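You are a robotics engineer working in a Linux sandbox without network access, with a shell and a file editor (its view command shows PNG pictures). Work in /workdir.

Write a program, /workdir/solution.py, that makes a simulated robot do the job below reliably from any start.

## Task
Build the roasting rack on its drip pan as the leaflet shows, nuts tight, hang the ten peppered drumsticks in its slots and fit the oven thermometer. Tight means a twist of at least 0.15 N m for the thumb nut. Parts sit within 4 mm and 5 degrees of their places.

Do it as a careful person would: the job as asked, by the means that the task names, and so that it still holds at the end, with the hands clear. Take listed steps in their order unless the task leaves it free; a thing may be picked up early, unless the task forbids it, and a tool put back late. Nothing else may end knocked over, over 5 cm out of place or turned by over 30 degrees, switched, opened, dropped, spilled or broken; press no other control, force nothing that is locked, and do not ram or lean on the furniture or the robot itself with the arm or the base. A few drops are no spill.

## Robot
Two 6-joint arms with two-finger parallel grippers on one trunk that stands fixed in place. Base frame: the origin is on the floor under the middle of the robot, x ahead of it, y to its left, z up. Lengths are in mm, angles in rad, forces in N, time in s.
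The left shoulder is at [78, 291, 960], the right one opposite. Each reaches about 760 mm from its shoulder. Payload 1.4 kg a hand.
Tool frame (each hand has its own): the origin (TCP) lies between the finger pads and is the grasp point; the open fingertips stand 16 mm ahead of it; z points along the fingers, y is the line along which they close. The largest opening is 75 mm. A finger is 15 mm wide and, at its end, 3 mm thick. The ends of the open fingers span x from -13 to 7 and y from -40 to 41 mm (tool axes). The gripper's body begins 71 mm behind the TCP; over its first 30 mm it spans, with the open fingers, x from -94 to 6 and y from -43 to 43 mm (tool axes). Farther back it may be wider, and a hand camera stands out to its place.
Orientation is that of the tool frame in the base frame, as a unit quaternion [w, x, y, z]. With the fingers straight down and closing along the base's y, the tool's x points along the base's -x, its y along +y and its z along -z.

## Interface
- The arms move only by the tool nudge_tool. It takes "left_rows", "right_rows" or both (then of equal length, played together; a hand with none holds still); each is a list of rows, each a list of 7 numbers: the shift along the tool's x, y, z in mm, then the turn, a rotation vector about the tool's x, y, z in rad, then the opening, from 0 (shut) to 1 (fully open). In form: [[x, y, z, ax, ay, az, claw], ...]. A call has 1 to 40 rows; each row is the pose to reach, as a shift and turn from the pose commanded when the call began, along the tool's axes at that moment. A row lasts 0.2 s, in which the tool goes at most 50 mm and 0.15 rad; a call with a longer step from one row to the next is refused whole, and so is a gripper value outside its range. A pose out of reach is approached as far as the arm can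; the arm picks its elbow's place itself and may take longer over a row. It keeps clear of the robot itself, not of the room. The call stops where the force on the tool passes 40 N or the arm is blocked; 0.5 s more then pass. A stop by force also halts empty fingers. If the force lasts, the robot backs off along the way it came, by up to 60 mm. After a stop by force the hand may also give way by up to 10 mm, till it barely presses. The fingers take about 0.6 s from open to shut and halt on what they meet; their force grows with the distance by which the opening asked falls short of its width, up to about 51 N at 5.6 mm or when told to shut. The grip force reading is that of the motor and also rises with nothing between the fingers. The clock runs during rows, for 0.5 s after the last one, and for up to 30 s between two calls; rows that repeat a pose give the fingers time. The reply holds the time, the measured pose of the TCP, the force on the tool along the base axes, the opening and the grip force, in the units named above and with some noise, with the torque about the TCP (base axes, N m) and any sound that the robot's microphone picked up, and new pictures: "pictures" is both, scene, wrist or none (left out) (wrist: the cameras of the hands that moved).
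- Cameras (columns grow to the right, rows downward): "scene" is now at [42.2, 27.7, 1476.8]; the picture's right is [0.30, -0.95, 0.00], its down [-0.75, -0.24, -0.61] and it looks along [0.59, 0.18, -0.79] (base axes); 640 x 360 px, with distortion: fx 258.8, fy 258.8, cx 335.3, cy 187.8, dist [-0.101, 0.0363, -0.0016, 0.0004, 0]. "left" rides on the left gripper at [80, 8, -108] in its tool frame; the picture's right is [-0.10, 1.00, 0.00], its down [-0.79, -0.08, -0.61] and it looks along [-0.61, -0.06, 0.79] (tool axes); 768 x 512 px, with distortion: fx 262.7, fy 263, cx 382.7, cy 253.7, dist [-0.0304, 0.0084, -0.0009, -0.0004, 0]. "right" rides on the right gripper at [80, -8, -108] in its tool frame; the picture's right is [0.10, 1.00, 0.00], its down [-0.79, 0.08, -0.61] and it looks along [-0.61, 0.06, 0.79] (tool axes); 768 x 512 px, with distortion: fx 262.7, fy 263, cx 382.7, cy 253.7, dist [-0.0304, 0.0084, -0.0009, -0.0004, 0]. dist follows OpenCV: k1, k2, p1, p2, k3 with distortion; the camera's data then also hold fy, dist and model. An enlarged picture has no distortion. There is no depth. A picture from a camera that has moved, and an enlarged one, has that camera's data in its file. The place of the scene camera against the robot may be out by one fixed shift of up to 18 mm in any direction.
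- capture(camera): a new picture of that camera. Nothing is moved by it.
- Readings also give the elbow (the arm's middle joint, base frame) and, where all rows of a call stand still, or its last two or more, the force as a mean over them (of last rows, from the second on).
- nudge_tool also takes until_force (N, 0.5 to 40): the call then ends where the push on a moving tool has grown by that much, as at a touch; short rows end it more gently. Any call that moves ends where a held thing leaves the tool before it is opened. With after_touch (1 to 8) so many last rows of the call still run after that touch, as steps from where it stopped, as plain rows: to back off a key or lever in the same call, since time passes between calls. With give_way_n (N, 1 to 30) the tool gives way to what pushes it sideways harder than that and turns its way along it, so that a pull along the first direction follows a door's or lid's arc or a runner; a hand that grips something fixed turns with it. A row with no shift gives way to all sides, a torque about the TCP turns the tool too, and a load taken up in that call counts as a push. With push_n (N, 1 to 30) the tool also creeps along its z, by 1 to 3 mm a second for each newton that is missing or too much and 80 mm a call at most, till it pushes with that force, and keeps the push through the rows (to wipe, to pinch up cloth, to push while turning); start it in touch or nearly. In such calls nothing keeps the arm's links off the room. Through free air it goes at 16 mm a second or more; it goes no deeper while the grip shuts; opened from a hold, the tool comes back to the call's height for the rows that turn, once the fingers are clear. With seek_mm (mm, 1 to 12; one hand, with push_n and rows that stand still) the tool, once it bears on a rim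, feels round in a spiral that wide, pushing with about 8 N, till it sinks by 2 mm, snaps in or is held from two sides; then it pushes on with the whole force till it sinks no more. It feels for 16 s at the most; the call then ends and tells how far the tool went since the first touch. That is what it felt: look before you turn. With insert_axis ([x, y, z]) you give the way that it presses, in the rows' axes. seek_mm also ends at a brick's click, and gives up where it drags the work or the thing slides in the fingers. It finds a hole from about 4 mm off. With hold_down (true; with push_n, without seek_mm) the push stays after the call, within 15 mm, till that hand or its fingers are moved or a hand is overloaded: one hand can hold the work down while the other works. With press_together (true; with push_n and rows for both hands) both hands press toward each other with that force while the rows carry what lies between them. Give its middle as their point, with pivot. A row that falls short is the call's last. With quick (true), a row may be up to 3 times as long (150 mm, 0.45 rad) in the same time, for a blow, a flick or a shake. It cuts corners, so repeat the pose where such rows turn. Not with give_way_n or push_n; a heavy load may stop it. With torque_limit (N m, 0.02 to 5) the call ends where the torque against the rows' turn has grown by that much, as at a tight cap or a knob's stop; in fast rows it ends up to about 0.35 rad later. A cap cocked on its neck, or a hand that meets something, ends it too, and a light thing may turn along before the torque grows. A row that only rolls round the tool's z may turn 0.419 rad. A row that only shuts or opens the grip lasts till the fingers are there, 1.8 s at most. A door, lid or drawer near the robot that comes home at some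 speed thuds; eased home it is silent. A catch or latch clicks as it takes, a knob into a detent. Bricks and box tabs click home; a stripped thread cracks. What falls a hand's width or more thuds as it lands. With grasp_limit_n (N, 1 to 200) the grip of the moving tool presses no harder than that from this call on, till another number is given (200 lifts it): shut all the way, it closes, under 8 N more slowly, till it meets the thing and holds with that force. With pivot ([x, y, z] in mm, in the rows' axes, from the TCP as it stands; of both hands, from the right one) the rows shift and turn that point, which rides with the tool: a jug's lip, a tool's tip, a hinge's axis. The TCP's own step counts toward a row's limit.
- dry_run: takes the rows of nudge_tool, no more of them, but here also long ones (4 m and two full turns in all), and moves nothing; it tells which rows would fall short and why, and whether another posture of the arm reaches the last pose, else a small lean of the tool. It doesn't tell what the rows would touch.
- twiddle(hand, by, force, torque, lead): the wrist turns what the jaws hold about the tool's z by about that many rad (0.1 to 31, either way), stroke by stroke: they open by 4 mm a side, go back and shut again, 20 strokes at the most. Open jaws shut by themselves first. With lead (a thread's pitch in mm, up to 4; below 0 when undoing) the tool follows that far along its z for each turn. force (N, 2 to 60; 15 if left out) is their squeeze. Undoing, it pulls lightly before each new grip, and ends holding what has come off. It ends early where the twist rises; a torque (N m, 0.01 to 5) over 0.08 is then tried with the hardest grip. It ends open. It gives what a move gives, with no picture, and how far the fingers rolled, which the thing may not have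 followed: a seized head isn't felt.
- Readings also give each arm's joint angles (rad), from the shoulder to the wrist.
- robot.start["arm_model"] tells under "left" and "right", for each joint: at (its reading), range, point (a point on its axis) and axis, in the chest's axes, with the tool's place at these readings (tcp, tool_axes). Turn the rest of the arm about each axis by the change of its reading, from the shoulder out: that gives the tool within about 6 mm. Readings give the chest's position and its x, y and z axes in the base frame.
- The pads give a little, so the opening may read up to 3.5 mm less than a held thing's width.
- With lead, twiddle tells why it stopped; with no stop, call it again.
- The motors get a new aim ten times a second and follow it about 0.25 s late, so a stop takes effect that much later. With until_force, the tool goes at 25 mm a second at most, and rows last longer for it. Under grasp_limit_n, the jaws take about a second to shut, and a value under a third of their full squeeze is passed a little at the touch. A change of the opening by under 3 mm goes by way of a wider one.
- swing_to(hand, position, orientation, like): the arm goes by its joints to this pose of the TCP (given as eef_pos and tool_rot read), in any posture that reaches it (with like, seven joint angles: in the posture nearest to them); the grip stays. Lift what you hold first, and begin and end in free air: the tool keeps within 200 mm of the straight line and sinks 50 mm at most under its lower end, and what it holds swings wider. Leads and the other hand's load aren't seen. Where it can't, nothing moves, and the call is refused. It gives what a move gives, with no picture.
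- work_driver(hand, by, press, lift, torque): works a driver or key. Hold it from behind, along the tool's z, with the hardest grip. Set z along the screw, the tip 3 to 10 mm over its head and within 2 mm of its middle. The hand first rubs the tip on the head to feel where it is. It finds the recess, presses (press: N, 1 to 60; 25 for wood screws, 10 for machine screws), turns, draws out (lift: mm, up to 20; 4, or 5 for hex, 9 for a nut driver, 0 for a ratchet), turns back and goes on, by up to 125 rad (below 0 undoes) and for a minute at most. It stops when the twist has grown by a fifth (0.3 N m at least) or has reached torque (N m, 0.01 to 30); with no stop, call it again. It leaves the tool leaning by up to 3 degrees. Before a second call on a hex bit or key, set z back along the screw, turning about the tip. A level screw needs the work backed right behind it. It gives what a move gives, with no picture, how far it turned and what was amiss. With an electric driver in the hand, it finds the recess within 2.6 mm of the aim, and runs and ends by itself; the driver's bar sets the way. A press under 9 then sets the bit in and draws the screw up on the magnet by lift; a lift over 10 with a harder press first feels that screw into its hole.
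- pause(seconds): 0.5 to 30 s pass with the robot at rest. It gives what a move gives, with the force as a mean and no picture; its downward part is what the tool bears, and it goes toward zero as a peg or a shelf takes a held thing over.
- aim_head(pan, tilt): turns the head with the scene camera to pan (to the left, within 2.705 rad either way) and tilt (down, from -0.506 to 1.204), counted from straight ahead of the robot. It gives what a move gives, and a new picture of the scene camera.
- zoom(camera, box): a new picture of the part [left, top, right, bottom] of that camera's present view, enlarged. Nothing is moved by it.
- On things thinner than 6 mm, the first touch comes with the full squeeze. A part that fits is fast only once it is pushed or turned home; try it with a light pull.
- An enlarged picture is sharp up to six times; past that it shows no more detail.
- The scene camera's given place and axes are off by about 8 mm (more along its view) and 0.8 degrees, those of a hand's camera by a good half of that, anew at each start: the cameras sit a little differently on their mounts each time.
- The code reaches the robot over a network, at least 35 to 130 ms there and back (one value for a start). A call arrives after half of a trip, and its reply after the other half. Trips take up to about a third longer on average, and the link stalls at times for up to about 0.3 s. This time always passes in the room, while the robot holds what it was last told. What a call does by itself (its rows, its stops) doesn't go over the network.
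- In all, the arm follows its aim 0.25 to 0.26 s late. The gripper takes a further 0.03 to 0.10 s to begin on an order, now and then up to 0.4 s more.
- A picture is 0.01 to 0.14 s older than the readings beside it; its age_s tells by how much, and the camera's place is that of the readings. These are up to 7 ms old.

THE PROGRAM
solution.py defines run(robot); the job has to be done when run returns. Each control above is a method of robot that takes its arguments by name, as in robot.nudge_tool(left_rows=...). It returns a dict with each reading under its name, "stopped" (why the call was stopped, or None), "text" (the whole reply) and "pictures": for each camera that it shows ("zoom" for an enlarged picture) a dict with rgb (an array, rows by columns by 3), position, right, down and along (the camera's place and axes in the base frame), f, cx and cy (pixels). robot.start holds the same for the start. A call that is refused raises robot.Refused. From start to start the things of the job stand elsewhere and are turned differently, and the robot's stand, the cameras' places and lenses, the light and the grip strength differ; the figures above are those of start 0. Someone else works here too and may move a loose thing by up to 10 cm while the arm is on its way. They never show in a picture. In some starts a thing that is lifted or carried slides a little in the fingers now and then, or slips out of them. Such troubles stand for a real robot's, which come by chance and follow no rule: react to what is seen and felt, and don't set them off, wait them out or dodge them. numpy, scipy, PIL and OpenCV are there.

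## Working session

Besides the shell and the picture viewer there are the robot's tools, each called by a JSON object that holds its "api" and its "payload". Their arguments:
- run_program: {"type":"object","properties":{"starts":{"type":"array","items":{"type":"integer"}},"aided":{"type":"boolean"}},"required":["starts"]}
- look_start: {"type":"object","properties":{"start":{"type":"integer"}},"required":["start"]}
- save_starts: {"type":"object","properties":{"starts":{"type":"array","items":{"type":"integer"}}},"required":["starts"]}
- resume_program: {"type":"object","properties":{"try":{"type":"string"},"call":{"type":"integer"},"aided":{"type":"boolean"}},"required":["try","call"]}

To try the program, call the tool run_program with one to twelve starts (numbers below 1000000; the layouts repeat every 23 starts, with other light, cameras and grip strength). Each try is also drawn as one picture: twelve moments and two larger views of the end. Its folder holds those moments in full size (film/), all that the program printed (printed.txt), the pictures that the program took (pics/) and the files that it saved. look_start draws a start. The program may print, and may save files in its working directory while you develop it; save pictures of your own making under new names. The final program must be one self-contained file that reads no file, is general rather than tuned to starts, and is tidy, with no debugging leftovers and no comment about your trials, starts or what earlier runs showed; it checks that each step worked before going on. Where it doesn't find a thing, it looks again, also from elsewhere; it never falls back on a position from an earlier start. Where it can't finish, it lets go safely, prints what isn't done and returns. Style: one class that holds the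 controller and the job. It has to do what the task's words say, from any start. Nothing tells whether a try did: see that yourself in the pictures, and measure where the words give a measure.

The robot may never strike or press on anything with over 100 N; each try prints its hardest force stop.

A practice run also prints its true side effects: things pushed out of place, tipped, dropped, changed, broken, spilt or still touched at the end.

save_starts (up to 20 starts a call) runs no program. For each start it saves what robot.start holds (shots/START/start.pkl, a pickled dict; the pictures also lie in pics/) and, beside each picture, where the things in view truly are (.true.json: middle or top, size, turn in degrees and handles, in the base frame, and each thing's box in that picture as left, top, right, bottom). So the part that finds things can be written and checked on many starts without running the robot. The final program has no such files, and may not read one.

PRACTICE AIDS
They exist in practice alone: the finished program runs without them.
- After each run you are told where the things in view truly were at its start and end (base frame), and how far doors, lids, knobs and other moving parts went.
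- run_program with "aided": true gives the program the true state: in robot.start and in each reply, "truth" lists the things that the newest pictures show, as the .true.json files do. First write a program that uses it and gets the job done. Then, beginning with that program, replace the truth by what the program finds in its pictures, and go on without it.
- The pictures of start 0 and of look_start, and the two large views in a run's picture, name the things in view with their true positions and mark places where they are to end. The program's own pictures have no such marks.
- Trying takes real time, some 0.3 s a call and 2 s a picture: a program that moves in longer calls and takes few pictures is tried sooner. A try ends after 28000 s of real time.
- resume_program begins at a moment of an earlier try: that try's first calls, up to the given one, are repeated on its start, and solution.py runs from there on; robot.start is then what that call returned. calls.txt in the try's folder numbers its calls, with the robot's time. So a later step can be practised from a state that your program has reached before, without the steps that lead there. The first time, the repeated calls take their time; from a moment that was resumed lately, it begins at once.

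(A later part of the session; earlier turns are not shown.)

```bash
cd /workdir; cat src/f_find.py
```

```text
    # Finding the parts

    def known(self, kind, fitted=False):
        return [part for part in self.parts if part.kind is kind and part.fitted == fitted and part.pose is not None]

    def missing(self, kind):
        return kind.count - sum(part.kind is kind for part in self.parts)

    def occupant(self, kind, goal, fitted=True):
        """The part of this kind that stands at a goal, if any."""
        return next((part for part in self.known(kind, fitted)
                     if part.pose[2, 2] > 0.9 and np.linalg.norm(part.pose[:3, 3] - goal[:3, 3]) < 26), None)

    def forget(self, parts):
        self.parts = [part for part in self.parts if not any(part is other for other in parts)]

    def give_up(self, part):
        """Takes a part off the record, and keeps the head from finding it at that spot again for a while."""
        self.vain_spots.append((part.kind.name, middle_of(part.kind, part.pose)))
        self.forget([part])

    def ground(self, low, high, step=4.0):
        """Spots on whatever a part can lie on, between two corners."""
        x, y = grid(*(np.arange(low[k], high[k], step) for k in (0, 1)))
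        on_pan, on_mat = np.c_[x, y], placed(inverse(self.mat), np.c_[x, y, 0 * x])[:, :2]
        under = [(np.abs(on_pan) < PAN_HALF).all(1), (np.abs(on_mat) < MAT_HALF).all(1), ((on_mat > TABLE[0]) & (on_mat < TABLE[1])).all(1)]
        spots = np.c_[x, y, np.select(under, [PAN_FLOOR, MAT_TOP, TABLE_TOP])]
        on_plate = spots[(np.abs(on_pan) < PLATE_HALF).all(1)] * [1, 1, 0] + PLATE_TOP * UP
        spots = np.vstack([spots[np.any(under, 0)]] + [on_plate for _ in self.known(PLATE, fitted=True)])
        return spots[distances(spots + 20 * UP, self.obstacles["leaflet"]) > 0]

    def unexplained(self, view, but):
        """The view with the edges of the pan and the leaflet, and the parts on record but for these, masked out."""
        walls = np.vstack([rectangle_edges((0, 0, z), np.subtract(PAN_HALF, inward), 4, 10)
                           for z, inward in ((PAN_RIM, 1), (PAN_RIM - 8, 3), (PAN_FLOOR, 7), (MAT_TOP, 2))]
                          + [edges_at(self.mat @ self.leaflet, line_edges((0, -215, 0), (0, 215, 0), 100))])
        balls = np.vstack([np.c_[walls[:, :3], np.full(len(walls), 4.5)], np.c_[CORNERS, np.full((4, 2), (770, 18))]])
        balls = balls[in_sight(view.pose[:3, 3], balls[:, :3], self.plate_boxes())]
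        for part in self.parts:
            if part.pose is not None and not any(part is other for other in but) and not (part.kind is PLATE and part.fitted):
                balls = np.vstack([balls, part_balls(part.kind, part.pose) + [0, 0, 0, 3 + 12 * (part.kind is PLATE)]])
        return Record(**{**vars(view), "mask": cover(view.mask.copy(), view, balls[:, :3], balls[:, 3])})

    def plate_boxes(self):
        return [each for plate in self.known(PLATE, fitted=True) for each in part_boxes(PLATE, plate.pose)]

    def sighted(self, view, kind, spots, rests, most, but=()):
        """Fits of parts in a view that are neither on record, but for these, nor in each other's way."""
        others, found = self.boxes(skip=FIXTURES + tuple(but)), []
        spots = spots[in_sight(view.pose[:3, 3], spots + 12 * UP, self.plate_boxes())]
        view = self.unexplained(view, tuple(but) + (tuple(self.known(POST)) if kind is LEG else ()))
        for fit in search(view, kind, spots, rests, self.random, most):
            balls = part_balls(kind, fit.pose)
            if fit.score > 0.33 and fit.share > 0.55 and (distances(balls[:, :3], others) > 0.4 * balls[:, 3]).all():
                found.append(fit)
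                others = others + part_boxes(kind, fit.pose)
        return found[:most]

    def take_stock(self, view, kind, spots):
        """Puts the missing parts of a kind that a view shows on record."""
        for rests in (kind.rests[:1], kind.rests) if kind is LEG else (kind.rests,):
            for fit in self.sighted(view, kind, spots, rests, self.missing(kind)) if self.missing(kind) else ():
                self.parts.append(part_at(kind, fit.pose))

    def overview(self, kinds):
        """Looks over the table with the head, for the missing parts of these kinds."""
        self.park()
        corners = placed(self.mat, corners_of((*np.subtract(TABLE[0], 25), TABLE_TOP), (*TABLE[1], TABLE_TOP + 40)))
        view = self.panorama(corners)
        for kind in kinds:
            spots = self.ground(corners.min(0), corners.max(0))
            for name, spot in self.vain_spots:
                spots = spots[(np.linalg.norm(spots[:, :2] - spot[:2], axis=1) > 20) | (name != kind.name)]
            self.take_stock(view, kind, spots)

    def aim_hand(self, point, aside=0.0):
        """Brings a hand's camera to where it sees a point from about this far aside; returns that hand, if any."""
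        turned_by, lean, distance = grid(np.arange(-90, 91, 15) * DEG, np.arange(-20, 50, 15) * DEG, (200, 260, 320))
        options = []
        for hand in HANDS:
            way = point - self.shoulder(hand)[:3, 3]
            eyes = self.arms[hand].mount[:3, 3] + distance[:, None] * np.array([-0.35, 0, 0.94])
            tools = frame(point, pointing(np.arctan2(way[1], way[0]) + turned_by, lean)) @ frame(-eyes)
            costs = self.strain(hand, tools[:, None], self.boxes(), FULL_OPENING, least=7.9)
            costs += 2 * np.abs(turned_by - aside) + np.abs(lean) + distance / 200 + np.linalg.norm(way) / 300
            options.append((costs.min(), hand, tools[costs.argmin()]))
        cost, hand, tool = min(options, key=lambda option: option[0])
        if cost == np.inf:
            return None
        self.park(but=hand)
        self.arms[hand].opening = FULL_OPENING
        self.travel(hand, tool)
        return hand

    def find(self, kinds):
        """Looks for the missing parts of these kinds: with the head, then with the hands from all sides, till one of the first is found."""
        if any(self.missing(kind) for kind in kinds):
            self.overview(kinds)
        for y, x, aside in zip(*grid((-430, -200, 0, 200, 430), (150, -90), (-0.8, 0.8))):
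            hand = not self.known(kinds[0]) and self.aim_hand(np.array([x, y, MAT_TOP]), aside)
            if hand:
                view = self.look(hand)
                for kind in kinds:
                    self.take_stock(view, kind, self.ground((x - 170, y - 170), (x + 170, y + 170)))
        if not self.known(kinds[0]):
            self.vain_spots = []

    def close_look(self, hand, part):
        """Finds a part again from the hand above it; False if it is not near its place on record."""
        view = self.look(hand)
        kind, middle, around = part.kind, middle_of(part.kind, part.pose), self.boxes(skip=UNSEEN + (part,))
        if kind is DRUMSTICK and part.pose[2, 2] > 0.7:
            fit = self.sight_fitted(part, hand, view)
            part.pose = fit.pose if fit.score > kind.plain else part.pose
            return True
        near = self.enlarged(hand, view, surroundings(kind, part.pose, 14))
        fits = [refit(near, kind, part.pose, resting_spread(kind), around, self.random)]
        if kind in (NUT, THERMOMETER):
            spots = self.ground(middle - 14, middle + 14, 2)
            fits += search(near, kind, spots[np.abs(spots[:, 2] - middle[2]) < 45], kind.rests, self.random, 1)
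        scores = pose_scores(near, edge_field(near.soft, near.scale), kind, np.array([fit.pose for fit in fits]), 2.5)
        fit = fits[np.argmax(scores + [fit.share for fit in fits])]
        if kind is NUT:
            level = fit_part([near], kind, rested(kind, fit.pose), resting_spread(kind) * np.diag([1, 1, 4, 0.1, 0.1, 1]), around)
            fit = level if level.share > fit.share - 0.1 else fit
        if fit.share > 0.55:
            part.pose = fit.pose
            return True
        for fit in self.sighted(view, kind, self.ground(middle - 130, middle + 130), kind.rests, 1, but=(part,)):
            part.pose = fit.pose
            return False
        self.give_up(part)
        raise Trouble("a %s is no longer where it was" % kind.name)

    def sight_plate(self, hand, view):
        """Measures how the plate lies in a hand, from the head, which has not moved since the view. Gives the places of its holes."""
        self.check_grip(hand)
        pose = self.held(hand)
        near = self.enlarged("scene", view, placed(pose, corners_of((-170, -85, 0), (170, 85, 0))))
        fit = refit(near, PLATE, pose, np.diag([3, 3, 2.5, 0.02, 0.02, 0.03]) ** 2, (), self.random)
        if fit.share > 0.5:
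            self.arms[hand].hold = inverse(self.tool(hand)) @ fit.pose
        return placed(self.held(hand), HOLES * np.sign(pose[0, 0]))

    def sight_mouth(self, hand, view, place):
        """The held part's place, by where the hand's camera, which has not moved since the view, sees what it slips into or over."""
        kind = self.arms[hand].part.kind
        mouth = shifted(place, kind.depth * UP)
        edges = edges_at(mouth, kind.mouth(placed(inverse(mouth), [view.pose[:3, 3]])[0], 1.5))
        near = self.enlarged(hand, view, placed(mouth, corners_of((-22, -22, -22), (22, 22, 10))))
        shifts = np.array(grid(*[np.arange(-6, 6.1, 0.5)] * 2, [0])).T
        scores = edge_scores(near, edge_field(near.soft, near.scale), edges_at(frame(shifts), edges))
        fit = fit_edges([near], lambda shift, _: edges_at(frame(shift), edges), [2, 2, 1], (3, 2, 2),
                        shifts[np.argmax(scores - 0.002 * (shifts ** 2).sum(1))])
        if fit.share > 0.5:
            return shifted(place, fit.values)
        self.survey(RACK)
        return place

    def check_hold(self, hand):
        """Measures how the part lies between the fingers; returns the view."""
        self.check_grip(hand)
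        arm = self.arms[hand]
        kind, view = arm.part.kind, self.look(hand)
        tool, fingers = self.tool(hand), finger_boxes(arm.width)
        hold = inverse(tool) @ self.held(hand)
        near = self.enlarged(hand, view, surroundings(kind, tool @ hold, 22 if kind is LEG else 10))
        near = Record(**{**vars(near), "pose": inverse(tool) @ view.pose, "mask": None})
        # The part can slide along the pads, most of all downward, and turn about the point where they meet it.
        lever = middle_of(kind, hold) - [0, 0, 8]
        slopes = np.block([[np.eye(3), np.cross(np.eye(3), lever).T], [np.zeros((3, 3)), np.eye(3)]])
        spread = slopes @ np.diag([1.5, 0.7, 1.5, 0.012, kind.play, 0.02]) ** 2 @ slopes.T
        fit = refit(near, kind, hold, spread, fingers, self.random)
        for slip in range(-6, 40 if kind is LEG else 10, 3) if fit.share < 0.85 else ():
            slipped = fit_part([near], kind, shifted(hold, -slip * tool[2, :3] * [1, 0, 1]), spread, fingers)
            fit = slipped if slipped.share > fit.share + 0.06 else fit
        if fit.share > 0.45:
            arm.hold = fit.pose
        if kind is LEG:
            arm.hold = fit_part([near], kind, traced_to_foot(near, arm.hold), spread / 9, fingers, (2, 2)).pose
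        return view

    def sight_fitted(self, part, camera, view):
        """Fits a part that should be in its place, from a camera that has not moved since the view."""
        kind = part.kind
        near = self.enlarged(camera, view, surroundings(kind, part.pose, 12))
        return fit_in_place(near, kind, part.pose, self.boxes(skip=UNSEEN + (part,)), self.random)

    def rack_view(self):
        self.park()
        return self.survey(RACK)

    def confirm(self, part, goal):
        """Makes sure that a part is in its place; what the head's camera doubts, a hand's camera settles."""
        kind, tolerance = part.kind, part.kind.tolerance + part.allowance

        def miss(fit):
            offset = (fit.pose[:3, 3] - goal[:3, 3]) * [1, 1, kind is not NUT]
            return np.linalg.norm(offset) if fit.score > kind.plain else np.inf

        fit = self.sight_fitted(part, "scene", self.rack_view())
        hand = miss(fit) > tolerance and self.aim_hand(placed(part.pose, [kind.holds.heights[0] * UP])[0])
        if hand:
            fit = min(fit, self.sight_fitted(part, hand, self.look(hand)), key=miss)
        if miss(fit) == np.inf:
            self.forget([part])
            raise Trouble("a %s is not in its place" % kind.name)
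        if miss(fit) > tolerance:
            part.pose, part.fitted, part.allowance = fit.pose, False, part.allowance + 0.4
            raise Trouble("a %s sits %.1f mm off its place" % (kind.name, miss(fit)))
        return fit

    def reclaim(self, kind, goal):
        """Takes a missing part on record again if the head sees it in its place after all."""
        part = part_at(kind, goal, fitted=True)
        if self.sight_fitted(part, "scene", self.rack_view()).score > kind.plain:
            self.parts.append(part)
            self.confirm(part, goal)
```

```bash
cd /workdir; for n in 21 59; do echo "=== $n"; awk '/CHECKPOINT plate/{f=1} f{print} /strokes/{if(f)exit}' runs/018_start$n/log.txt | grep -vE "look|plumb|settle" | cut -c1-230; done; echo; awk '/^\[451 /{f=1} f{print} /strokes/{if(f)exit}' runs/018_start21/log.txt | grep -vE "look|plumb|settle" | cut -c1-230; cat dev/t31.py
```

```text
=== 21
[231 432s] CHECKPOINT plate 231
[231 432s] STEP nut [143.  45. 907.]
[239 433s] stock nut [  63.2 -298.8  759.8] t1 y166 [  57.2 -493.1  750. ] t1 y131 [ 133.2 -424.3  759.9] t1 y108
[239 433s] stock thermometer [-163.1 -370.2  772.8] t73 y-104
[239 433s] PICK right nut [  63.2 -298.8  759.8] t1 y166 at 10.0 d9 h0 l11 r0 -> [ -90. -300.  750.] t0 h0 l9 r0
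[242 458s]   close True [  62.5 -299.2  761.1] t0 y13
[247 469s]   picked True right [  59.9 -301.   805.2] F [ 7.3  1.1 -4.5] w 21.4
[253 477s] PICK left nut [ -90.  -300.   759.8] t0 y0 at 10.0 d9 h-45 l50 r0 -> [143.  45. 913.] t0 h-15 l50 r0
[260 508s] STEP nut [143.  45. 907.]
[268 510s] stock nut [  57.2 -493.1  750. ] t1 y131 [ 133.2 -424.3  759.9] t1 y108
[268 510s] stock thermometer [-163.1 -370.2  772.8] t73 y-104
[268 510s] PICK right nut [  57.2 -493.1  750. ] t1 y131 at 10.0 d9 h-13 l10 r0 -> [ -90. -300.  750.] t0 h0 l9 r0
[273 523s]   close True [  55.9 -495.3  749.1] t0 y19
[279 537s]   picked True right [  51.7 -495.   793.7] F [ 0.7  0.4 -3.3] w 21.4
[285 547s] PICK left nut [ -90.  -300.   759.8] t0 y0 at 10.0 d9 h-30 l50 r0 -> [143.  45. 913.] t0 h-15 l50 r0
[294 577s] STEP nut [143.  45. 907.]
[302 579s] stock nut [ 133.2 -424.3  759.9] t1 y108 [ -78.3 -305.1  759.6] t1 y159
[302 579s] stock thermometer [-163.1 -370.2  772.8] t73 y-104
[302 579s] PICK left nut [ -78.3 -305.1  759.6] t1 y159 at 10.0 d9 h-32 l51 r0 -> [143.  45. 913.] t0 h-15 l50 r0
[307 597s]   close True [ -39.3 -327.2  770.8] t13 y6
[307 597s]   picked False left [-103.3 -290.4  810. ] F [-2.1  4.6  1.5] w 40.0
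[307 597s] PICK right nut [ 133.2 -424.3  759.9] t1 y108 at 10.0 d12 h-60 l31 r0 -> [-55.   0. 907.] t0 h45 l29 r0
[313 618s]   close True [ 131.5 -424.5  757.8] t1 y-14
[318 629s]   picked True right [ 125.5 -419.4  804.8] F [-1.7  1.4 -3.1] w 22.8
[324 641s] PICK left nut [-55.   0. 917.] t0 y0 at 10.0 d12 h-30 l50 r0 -> [143.  45. 913.] t0 h-15 l50 r0
[328 655s]   close True [-51.3   2.  917.3] t0 y25
[333 666s]   picked True left [-60.1   8.6 958.5] F [ 0.4 -0.4 -3.3] w 21.4
[336 669s]   hold 19 0.23 [0.7 0.3 1.1] [ 0.3  2.5 -1.2] w 21.4 tilt 2.7
[337 669s]   mouth 31 0.69 [-0.4  0.1  0.1]
[345 682s]   hold 43 0.52 [ 0.1  0.3 -0.4] [-0.3  0.2  0.9] w 21.2 tilt 0.9
[352 694s]   fitted nut scene 0.47 [143.5  46.  912.4] off [ 0.5  1.  -0.9] [ 0. -0. -0.] TRUE []
[352 694s]   strokes left lean 50 from 5 span 63
=== 59
[220 420s] CHECKPOINT plate 220
[220 420s] STEP nut [143.  45. 907.]
[228 422s] stock nut [ 105.1 -310.1  759.8] t1 y157 [ -65.1 -380.3  759.8] t2 y139 [ 113.  -458.3  750. ] t1 y161 [-155.1 -455.9  750. ] t1 y158
[228 422s] stock thermometer [   7.  -534.1  747. ] t179 y121
[228 422s] PICK right nut [ -65.1 -380.3  759.8] t2 y139 at 10.0 d9 h-28 l1 r0 -> [ -90. -300.  750.] t0 h0 l0 r0
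[231 446s]   close True [ -65.6 -381.   760.8] t0 y13
[236 456s]   picked True right [ -66.5 -380.7  807.1] F [-2.9  1.3 -3.5] w 22.6
[242 465s] PICK left nut [ -90.  -300.   759.8] t0 y0 at 10.0 d9 h-45 l50 r0 -> [143.  45. 913.] t0 h-15 l50 r0
[246 483s]   close True [ -79.8 -307.1  776.3] t10 y-74
[246 483s]   picked False left [-114.  -272.4  802.9] F [-2.8  5.2  2.3] w 40.0
[246 483s] PICK left nut [ -79.8 -307.1  776.3] t10 y-74 at 10.0 d9 h-52 l50 r3 -> [143.  45. 913.] t0 h-30 l59 r0
[252 504s] STEP nut [143.  45. 907.]
[260 506s] stock nut [ 105.1 -310.1  759.8] t1 y157 [ 113.  -458.3  750. ] t1 y161 [-155.1 -455.9  750. ] t1 y158 [ -90.  -299.   759.9] t1 y146
[260 506s] stock thermometer [   7.  -534.1  747. ] t179 y121
[260 506s] PICK left nut [ -90.  -299.   759.9] t1 y146 at 10.0 d9 h-36 l50 r0 -> [143.  45. 913.] t0 h-15 l50 r0
[263 524s]   close True [ -81.7 -301.1  776. ] t12 y-5
[263 524s]   picked False left [-110.  -282.2  809.9] F [-2.3  7.5  2.1] w 40.0
[263 524s] PICK left nut [ -81.7 -301.1  776. ] t12 y-5 at 10.0 d9 h-40 l49 r-7 -> [143.  45. 913.] t0 h-30 l59 r0
[269 546s] STEP nut [143.  45. 907.]
[277 547s] stock nut [ 105.1 -310.1  759.8] t1 y157 [ 113.  -458.3  750. ] t1 y161 [-155.1 -455.9  750. ] t1 y158
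[277 547s] stock thermometer [   7.  -534.1  747. ] t179 y121
[277 547s] PICK right nut [-155.1 -455.9  750. ] t1 y158 at 10.0 d9 h-89 l0 r0 -> [-120. -330.  750.] t0 h0 l0 r0
[282 560s]   close True [-157.1 -458.7  751.5] t0 y57
[288 574s]   picked True right [-156.5 -457.9  798.6] F [ 0.7  1.6 -3.3] w 22.7
[294 584s] PICK left nut [-120.  -330.   759.8] t0 y0 at 10.0 d9 h-59 l50 r0 -> [143.  45. 913.] t0 h-15 l50 r0
[299 603s]   close False [-119.6 -330.5  760. ] t1 y-59
[299 603s]   picked False left [-133.7 -305.5  810.3] F [-3.2  5.4  1.1] w 40.0
[299 603s] PICK left nut [-119.6 -330.5  760. ] t1 y-59 at 10.0 d9 h-57 l49 r0 -> [143.  45. 913.] t0 h-15 l50 r0
[302 611s]   close True [-119.  -332.   759.6] t1 y-4
[308 625s]   picked True left [-125.1 -325.9  797.2] F [-0.9  0.  -3.7] w 21.3
[311 629s]   hold 32 0.39 [ 0.5 -0.6 -1.9] [ 0.1  1.3 -0.5] w 21.3 tilt 1.7
[312 629s]   mouth 30 0.67 [ 0.5 -0.3 -0.5]
[332 668s]   hold 41 0.50 [ 0.6 -0.  -0.6] [ 0.   2.5 -0.1] w 21.1 tilt 2.8
[339 680s]   fitted nut scene 0.50 [142.3  46.  912.7] off [-0.7  1.  -0.6] [-0. -0. -0.] TRUE []
[339 680s]   strokes left lean 50 from 6 span 57

[451 985s]   fitted nut scene 0.48 [143.4  44.9 906.7] off [ 0.4 -0.1 -0.3] [ 0. -0. -0.] TRUE []
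[451 985s] STEP nut [143. -45. 907.]
[459 987s] stock nut [ -39.3 -327.2  770.8] t13 y6 [ -78.4 -305.8  759.5] t1 y145
[459 987s] stock thermometer [-163.1 -370.2  772.8] t73 y-104
[459 987s] PICK right nut [ -39.3 -327.2  770.8] t13 y6 at 10.0 d9 h-54 l43 r-11 -> [143. -45. 913.] t0 h29 l50 r0
[467 1007s] STEP nut [143. -45. 907.]
[475 1008s] stock nut [ -78.4 -305.8  759.5] t1 y145
[475 1008s] stock thermometer [-163.1 -370.2  772.8] t73 y-104
[475 1008s] PICK right nut [ -78.4 -305.8  759.5] t1 y145 at 10.0 d9 h70 l49 r-1 -> [143. -45. 913.] t0 h29 l50 r0
[478 1022s]   close False [ -88.6 -302.   760.4] t3 y77
[478 1022s]   picked False right [ -86.3 -332.5  813.2] F [ 0.8 -0.4  2.4] w 39.8
[478 1022s] PICK right nut [ -88.6 -302.   760.4] t3 y77 at 10.0 d9 h62 l47 r0 -> [143. -45. 913.] t0 h29 l50 r0
[484 1040s] STEP nut [143. -45. 907.]
[492 1042s] stock nut 
[492 1042s] stock thermometer [-163.1 -370.2  772.8] t73 y-104
[493 1048s]   aim_hand [ 150. -430.  750.] right
[497 1055s]   aim_hand [ 150. -430.  750.] right
[501 1062s]   aim_hand [ -90. -430.  750.] right
[505 1068s]   aim_hand [ -90. -430.  750.] right
[506 1068s]   hand found nut [-115.  -453.   751.9] t41 y29
[506 1068s] PICK right nut [-115.  -453.   751.9] t41 y29 at 10.0 d11 h39 l9 r8 -> [143. -45. 913.] t0 h29 l50 r0
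[509 1071s]   close False [-113.9 -455.6  751.7] t45 y-85
[509 1071s]   picked False right [-114.1 -459.3  813.5] F [ 4.3 -0.7 -1.1] w 39.8
[509 1071s] PICK right nut [-113.9 -455.6  751.7] t45 y-85 at 10.0 d9 h-83 l5 r0 -> [143. -45. 913.] t0 h29 l50 r0
[514 1079s]   close True [-119.4 -458.8  749.5] t58 y-84
[514 1079s]   picked False right [-115.3 -454.3  810. ] F [ 4.1 -1.2 -0.8] w 39.8
[514 1079s] PICK right nut [-119.4 -458.8  749.5] t58 y-84 at 10.0 d9 h-82 l-7 r2 -> [143. -45. 913.] t0 h29 l50 r0
[519 1085s]   close True [-119.9 -458.4  750.1] t57 y-82
[523 1094s]   picked True right [-121.4 -456.4  796.8] F [ 1.8 -1.4 -4.7] w 21.4
[526 1100s]   hold 37 0.46 [0.4 0.5 0.2] [-0.   3.2  0.1] w 21.4 tilt 2.9
[527 1100s]   mouth 32 0.71 [ 0.8  0.3 -0.1]
[535 1113s]   hold 32 0.40 [ 1.4  0.4 -3.1] [-0.1 -0.2  0.2] w 21.4 tilt 0.6
[542 1124s]   fitted nut scene 0.48 [142.7 -45.8 913.6] off [-0.3 -0.8  0.3] [-0. -0. -0.] TRUE []
[542 1124s]   strokes right lean 50 from 57 span 59
from load import *
run=sys.argv[1]; ims=[]
for a in sys.argv[3:]:
    if ':' in a: run,a=a.split(':')
    im=drawn(V(run,int(a))); k=min(640/im.shape[1],427/im.shape[0]); im=cv2.resize(im,None,fx=k,fy=k,interpolation=cv2.INTER_AREA)
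    ims.append(cv2.copyMakeBorder(im,0,427,0,640,0)[:427,:640])
c=int(sys.argv[2])
while len(ims)%c: ims.append(ims[0]*0)
cv2.imwrite('/tmp/a.png',np.vstack([np.hstack(ims[i:i+c]) for i in range(0,len(ims),c)])[...,::-1])
```

```bash
cd /workdir; cat src/b_vis.py; cat dev/load.py
```

```text
# Edges are arrays of rows (x, y, z, and the edge's direction there).

def line_edges(start, end, count):
    start, end = np.array(start, float), np.array(end, float)
    along = (np.arange(count)[:, None] + 0.5) / count
    return np.hstack([start + (end - start) * along, np.tile((end - start) / np.linalg.norm(end - start), (count, 1))])


def polygon_edges(corners, z, step):
    corners = np.c_[corners, np.full(len(corners), z)]
    return np.vstack([line_edges(a, b, max(1, round(np.linalg.norm(b - a) / step)))
                      for a, b in zip(corners, np.roll(corners, -1, 0))])


def arc_edges(centre, radius, angles):
    outward = np.c_[np.cos(angles), np.sin(angles), np.zeros(len(angles))]
    return np.hstack([centre + radius * outward, np.cross(UP, outward)])


def ring_edges(centre, radius, count):
    return arc_edges(centre, radius, np.arange(count) * 2 * np.pi / count)


def rectangle_edges(centre, half, step, rounding=0):
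    """The anticlockwise outline of a level rectangle."""
    edges = []
    for k in range(4):
        a, b = half if k % 2 == 0 else half[::-1]
        side = [line_edges((a, rounding - b, 0), (a, b - rounding, 0), max(2, round(2 * (b - rounding) / step)))]
        if rounding:
            side.append(arc_edges((a - rounding, b - rounding, 0), rounding, np.array([15, 45, 75]) * DEG))
        edges.append(edges_at(frame(centre, spin(2, k * np.pi / 2)), np.vstack(side)))
    return np.vstack(edges)


def edges_at(pose, edges):
    return np.concatenate([placed(pose, edges[:, :3]), edges[:, 3:] @ np.swapaxes(pose[..., :3, :3], -1, -2)], -1)


def faces(eye, edges):
    """For an anticlockwise level outline: where the wall under it faces the eye."""
    return ((eye - edges[:, :3]) * np.cross(edges[:, 3:], UP)).sum(1) > 0


def plate_outline(step):
    """The plate's top face, with its middle at the origin."""
    side = [(-158, -70)]
    for x in SLOTS[::-1]:
        side += [(x - 13.5, -70), (x - 9, -62), (x - 9, -34), (x + 9, -34), (x + 9, -62), (x + 13.5, -70)]
    side = np.array(side + [(158, -70)])
    return polygon_edges(np.vstack([side, -side]), 0, step)


def camera_pose(picture):
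    axes = np.array([picture["right"], picture["down"], picture["along"]], float).T
    return frame(picture["position"], Rotation.from_matrix(axes).as_matrix())


def make_view(picture, pose, gains=1.0):
    """An undistorted picture with its camera, and a soft copy with these gains on its colours."""
    image, focal = np.ascontiguousarray(picture["rgb"]), picture["f"]
    centre = np.array([picture["cx"], picture["cy"]]) - 0.5
    if picture.get("dist") is not None:
        ideal = np.array([[focal, 0, centre[0]], [0, focal, centre[1]], [0, 0, 1]])
        lens = ideal.copy()
        lens[1, 1] = picture.get("fy", focal)
        image = cv2.undistort(image, lens, np.array(picture["dist"], float), None, ideal)
    return Record(image=image, soft=cv2.GaussianBlur(image * np.float32(gains), (0, 0), 0.8), focal=focal, centre=centre,
                  pose=pose, scale=max(1, focal / 263) ** 0.7, mask=np.zeros(image.shape[:2], np.uint8))


def project(view, points):
    local = (points - view.pose[:3, 3]) @ view.pose[:3, :3]
    return view.centre + view.focal * local[..., :2] / np.maximum(local[..., 2:], 1e-3)


def sample(image, pixels):
    flat = np.clip(pixels, -9, 9999).reshape(-1, 2).astype(np.float32)
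    rows = np.resize(flat, (len(flat) // 1000 + 1, 1000, 2))
    values = cv2.remap(image, rows, None, cv2.INTER_LINEAR, borderMode=cv2.BORDER_REPLICATE)
    return values.reshape((-1,) + image.shape[2:])[:len(flat)].reshape(pixels.shape[:-1] + image.shape[2:])


def in_view(view, pixels, border=3):
    height, width = view.image.shape[:2]
    inside = ((pixels > border) & (pixels < np.array([width, height]) - 1 - border)).all(-1)
    return inside if view.mask is None else inside & (sample(view.mask, pixels) == 0)


def project_edges(view, edges):
    """The pixels of edges, and unit normals that point to their right as seen in the picture."""
    pixels = project(view, edges[..., :3])
    along = project(view, edges[..., :3] + 0.3 * edges[..., 3:]) - pixels
    return pixels, unit(along)[..., ::-1] * [-1, 1]


def thinned(view, edges):
    """The edges in view, without those that crowd together in the picture."""
    pixels = project(view, edges[:, :3])
    first = np.unique(pixels // 5, axis=0, return_index=True)[1]
    return edges[first[in_view(Record(image=view.image, mask=None), pixels[first], -40)]]


def match_edges(view, edges, reach):
    """For each edge, the strongest step in colour within reach of it."""
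    reach = np.ceil(reach * view.scale)
    pixels, normals = project_edges(view, edges)
    seen = in_view(view, pixels, reach + 2)
    offsets = np.arange(-reach - 1, reach + 1.01, 0.5)
    across = pixels[:, None] + offsets[:, None] * normals[:, None]
    profile = sum(sample(view.soft, across + k * normals[:, None, ::-1] * [1, -1]) for k in (-1.5, 0, 1.5)) / 3
    steps, offsets = np.linalg.norm(profile[:, 2:] - profile[:, :-2], axis=2), offsets[1:-1]
    best = np.clip(np.argmax(steps * np.exp(-0.5 * (offsets / reach) ** 2), 1), 1, len(offsets) - 2)
    before, peak, after = (steps[np.arange(len(best)), best + k] for k in (-1, 0, 1))
    offset = offsets[best] + 0.5 * np.clip(0.5 * (before - after) / np.minimum(before - 2 * peak + after, -1e-6), -1, 1)
    return pixels + normals * offset[:, None], normals, seen, seen & (peak > 4) & (np.abs(offset) < reach - 0.5)


def fit_edges(views, shape, spread, reaches=(6, 3, 2), start=None):
    """Finds the parameters at which shape(parameters, view) lies on the edges in the views.

    The spread is that of the parameters about zero, as deviations or as a covariance."""
    spread = np.asarray(spread, float)
    covariance = spread if spread.ndim == 2 else np.diag(spread ** 2)
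    prior, probes = np.linalg.inv(covariance), np.diag(np.sqrt(np.diag(covariance)) * 1e-3)
    values = np.zeros(len(prior)) if start is None else np.array(start, float)
    for reach in reaches:
        matches = [match_edges(view, shape(values, view), reach) for view in views]

        def misses(at):
            return np.concatenate([((project(view, shape(at, view)[:, :3]) - pixels) * normals).sum(1)[found] / view.scale
                                   for view, (pixels, normals, _, found) in zip(views, matches)])

        miss = misses(values)
        slopes = np.array([(misses(values + probe) - miss) / probe.sum() for probe in probes]).T
        step = np.zeros(len(values))
        for width in np.geomspace(reach / 2, max(0.3, reach / 6), 6):
            weights = 1 / (1 + ((miss + slopes @ step) / width) ** 2) / (0.1 + len(miss) / 200)
            information = slopes.T @ (slopes * weights[:, None])
            step = -np.linalg.solve(information + prior, slopes.T @ (weights * miss) + prior @ values)
        values = values + step
    hits = int((np.abs(miss + slopes @ step) < 0.9).sum())
    return Record(values=values, covariance=np.linalg.inv(information + prior), hits=hits,
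                  share=hits / max(1, sum(match[2].sum() for match in matches)))


def redness(view):
    """A picture that is light on the mat, and dark on wood, which is more yellow, and on grey."""
    return 500 * np.clip(cv2.GaussianBlur(np.log(view.soft + 10) @ np.float32([1, -2, 1]), (0, 0), 1), 0.1, 0.3)[..., None]


def finger_edges(opening):
    """The outline of both fingers as the hand's camera sees it, in the tool frame."""
    edges = np.vstack([line_edges((6.3, 2.3, 15), (7, 7.4, -14.4), 10)[:-1], line_edges((7, 7.4, -14.4), (8.2, 23.5, -54.7), 12)[1:-3],
                       line_edges((7, 0.25, 14.8), (-5.6, -0.3, 16.2), 4), line_edges((-5.6, -0.3, 16.2), (-41, 1.2, -25), 14)[1:],
                       [[6.1, 1.8, 15.4, 0, 1, 0]]]) + [0, opening / 2, 0, 0, 0, 0]
    return np.vstack([edges, edges * [1, -1, 1, 1, -1, 1]])


def edge_field(image, blur):
    """Where a picture has steps in colour, and their direction as a doubled angle."""
    down, across = np.gradient(image, axis=(0, 1))
    strength = (down ** 2 + across ** 2).sum(2) + 64
    field = np.dstack([(across ** 2 - down ** 2).sum(2) / strength, 2 * (across * down).sum(2) / strength])
    return cv2.GaussianBlur(field, (0, 0), blur)


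def edge_scores(view, field, edges):
    """For stacks of edges: how much of each stack lies along steps in colour."""
    scores = []
    for part in np.array_split(edges, len(edges) // 2000 + 1):
        pixels, normals = project_edges(view, part)
        doubled = np.stack([normals[..., 0] ** 2 - normals[..., 1] ** 2, 2 * normals[..., 0] * normals[..., 1]], -1)
        scores.append(((sample(field, pixels) * doubled).sum(-1) * in_view(view, pixels)).mean(-1))
    return np.concatenate(scores)


def level_search(view, image, edges, stages):
    """The shift and turn on the level that lay some edges best on the steps in an image.

    A stage is: a step in place, a step in angle, how many steps are tried each way in x, y and angle, and a blur."""
    best = np.eye(4)
    for shift, angle, counts, blur in stages:
        x, y, yaw = grid(*(np.arange(-count, count + 1) for count in counts))
        poses = best @ frame(shift * np.c_[x, y, 0 * x], spin(2, angle * yaw))
        best = poses[np.argmax(edge_scores(view, edge_field(image, blur), edges_at(poses, edges)))]
    return best


def cover(mask, view, centres, radii):
    """Marks what these balls hide."""
    depths = (centres - view.pose[:3, 3]) @ view.pose[:3, 2]
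    for pixel, radius in zip(project(view, centres[depths > 0]), (view.focal * radii / np.maximum(depths, 30))[depths > 0]):
        cv2.circle(mask, tuple(int(v) for v in np.clip(pixel, -5000, 5000)), int(radius), 255, -1)
    return mask
import glob,pickle,sys,json,time
sys.path.insert(0,'/workdir/dev')
from mont import mont
_src=''.join(open(f).read() for f in sorted(glob.glob('/workdir/src/[a-y]_*.py')))
exec(compile(_src,'src','exec'))
np.set_printoptions(precision=2,suppress=True,linewidth=170)
def truth0(s):
    return json.load(open(f'/workdir/shots/{s}/pics/000_scene.true.json'))['things']
def dots(view,X,k=1,col=(0,255,0),im=None,r=6):
    im=cv2.resize(view.image,None,fx=k,fy=k,interpolation=cv2.INTER_CUBIC) if im is None else im
    for u in (project(view,np.asarray(X)[:,:3])+0.5)*k-0.5:
        if np.abs(u).max()<5000: cv2.circle(im,(int(round(u[0]*8)),int(round(u[1]*8))),r,col,-1,cv2.LINE_AA,3)
    return im
class Fake:
    def __init__(s,start): s.start=start; s.next=None
    def __getattr__(s,n):
        if n.startswith('__'): raise AttributeError(n)
        return lambda **k:s.next
def V(run,n):
    d=pickle.load(open(glob.glob(f'/workdir/runs/{run}/v/{n:04d}.pkl')[0],'rb')); im=np.ascontiguousarray(cv2.imdecode(d['png'],1)[...,::-1])
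    v=make_view(dict(rgb=im,f=d['focal'],cx=d['centre'][0]+0.5,cy=d['centre'][1]+0.5),d['pose'],d.get('gains',1.0))
    v.__dict__.update({k:d[k] for k in d if k in('cam','tag','tool','width','t','hold','parts','extra','gains')}); v.n=n
    if d['mask'] is not None: v.mask=cv2.imdecode(d['mask'],0)
    return v
def VS(run,tag=None):
    out=[]
    for f in sorted(glob.glob(f'/workdir/runs/{run}/v/*.pkl')):
        d=pickle.load(open(f,'rb'))
        if tag is None or tag in d['tag']: out.append((int(f[-8:-4]),d['cam'],d['tag'],round(d['focal'])))
    return out
def CP(run,name):
    import base64,zlib
    b=RackBuilder.__new__(RackBuilder); b.__dict__.update(pickle.loads(zlib.decompress(base64.b64decode(open(glob.glob(f'/workdir/runs/{run}/cp_{name}.txt')[0]).read()))))
    for p in getattr(b,'parts',[]): p.kind=globals()[p.kind.upper()]
    return b
def label(v,im=None):
    im=(v.image if im is None else im).copy(); cv2.putText(im,'%d %s'%(v.n,v.tag),(30,22),0,0.7,(0,255,0),2); return im
def outline_on(v,kind,pose,im,col=(0,255,0),k=1):
    return dots(v,edges_at(pose,kind.outline(placed(inverse(pose),[v.pose[:3,3]])[0],2.5)),k,col,im,r=6)
def drawn(v):
    im=v.image.copy()
    for name,p in v.parts: outline_on(v,globals()[name.upper()],p,im)
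    if getattr(v,'hold',None): outline_on(v,globals()[v.hold[0].upper()],v.tool@v.hold[1],im,(0,255,255))
    for name,p in getattr(v,'extra',[]):
        if name.startswith('mouth'):
            k=globals()[name[6:].upper()]; m=shifted(p,k.depth*UP); dots(v,edges_at(m,k.mouth(placed(inverse(m),[v.pose[:3,3]])[0],1.5)),1,(255,0,255),im); continue
        outline_on(v,globals()[name.upper()],p,im,(255,0,255))
    return label(v,im)
def PICS(run):
    import os
    from PIL import Image
    d=f'/workdir/runs/{run}/'; fs=sorted((f for f in os.listdir(d+'pics') if f.endswith('.png') and not f.startswith('000')),key=lambda f:int(f.split('_')[0]))
    calls=[l.split() for l in open(d+'calls.txt') if l.split()[-1] in('aim_head','zoom','capture')]
    assert len(fs)==len(calls),(len(fs),len(calls))
    idx={int(c[0]):f for c,f in zip(calls,fs)}
    def get(n):
        p=json.load(open(d+'pics/'+idx[n][:-4]+'.json')); p['rgb']=np.array(Image.open(d+'pics/'+idx[n]).convert('RGB')); return p
    return idx,get
```

```bash
cd /workdir/dev; python t31.py 018_start21 3 254 255 256 286 287 288 018_start59:243 244 245; sed -n '/^\[25[0-9] /p' ../runs/018_start21/log.txt | cut -c1-200; ls ../runs/018_start21/v | sed -n '/02[45]/p' | tr '\n' ' '
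```

```text
[253 477s] PICK left nut [ -90.  -300.   759.8] t0 y0 at 10.0 d9 h-45 l50 r0 -> [143.  45. 913.] t0 h-15 l50 r0
[256 496s]   look left 50 0.69 [ 0.6  4.4 -5.8] [ 1.3 -0.3 -0.2]
[257 496s] RECOVER <run_path>.Trouble: a nut is no longer where it was ['insist', 'fit', 'fit', 'push_in', 'bring', 'pick_up', 'pick_up', 'close_look', 'close_look']
0024.pkl 0241.pkl 0242.pkl 0249.pkl 0256.pkl 0257.pkl 0259.pkl 1024.pkl 1025.pkl Traceback (most recent call last):
  File "/workdir/dev/t31.py", line 5, in <module>
    im=drawn(V(run,int(a))); k=min(640/im.shape[1],427/im.shape[0]); im=cv2.resize(im,None,fx=k,fy=k,interpolation=cv2.INTER_AREA)
             ~^^^^^^^^^^^^
  File "/workdir/dev/load.py", line 20, in V
    d=pickle.load(open(glob.glob(f'/workdir/runs/{run}/v/{n:04d}.pkl')[0],'rb')); im=np.ascontiguousarray(cv2.imdecode(d['png'],1)[...,::-1])
                       ~~~~~~~~~~~~~~~~~~~~~~~~~~~~~~~~~~~~~~~~~~~~~~~^^^
IndexError: list index out of range
```

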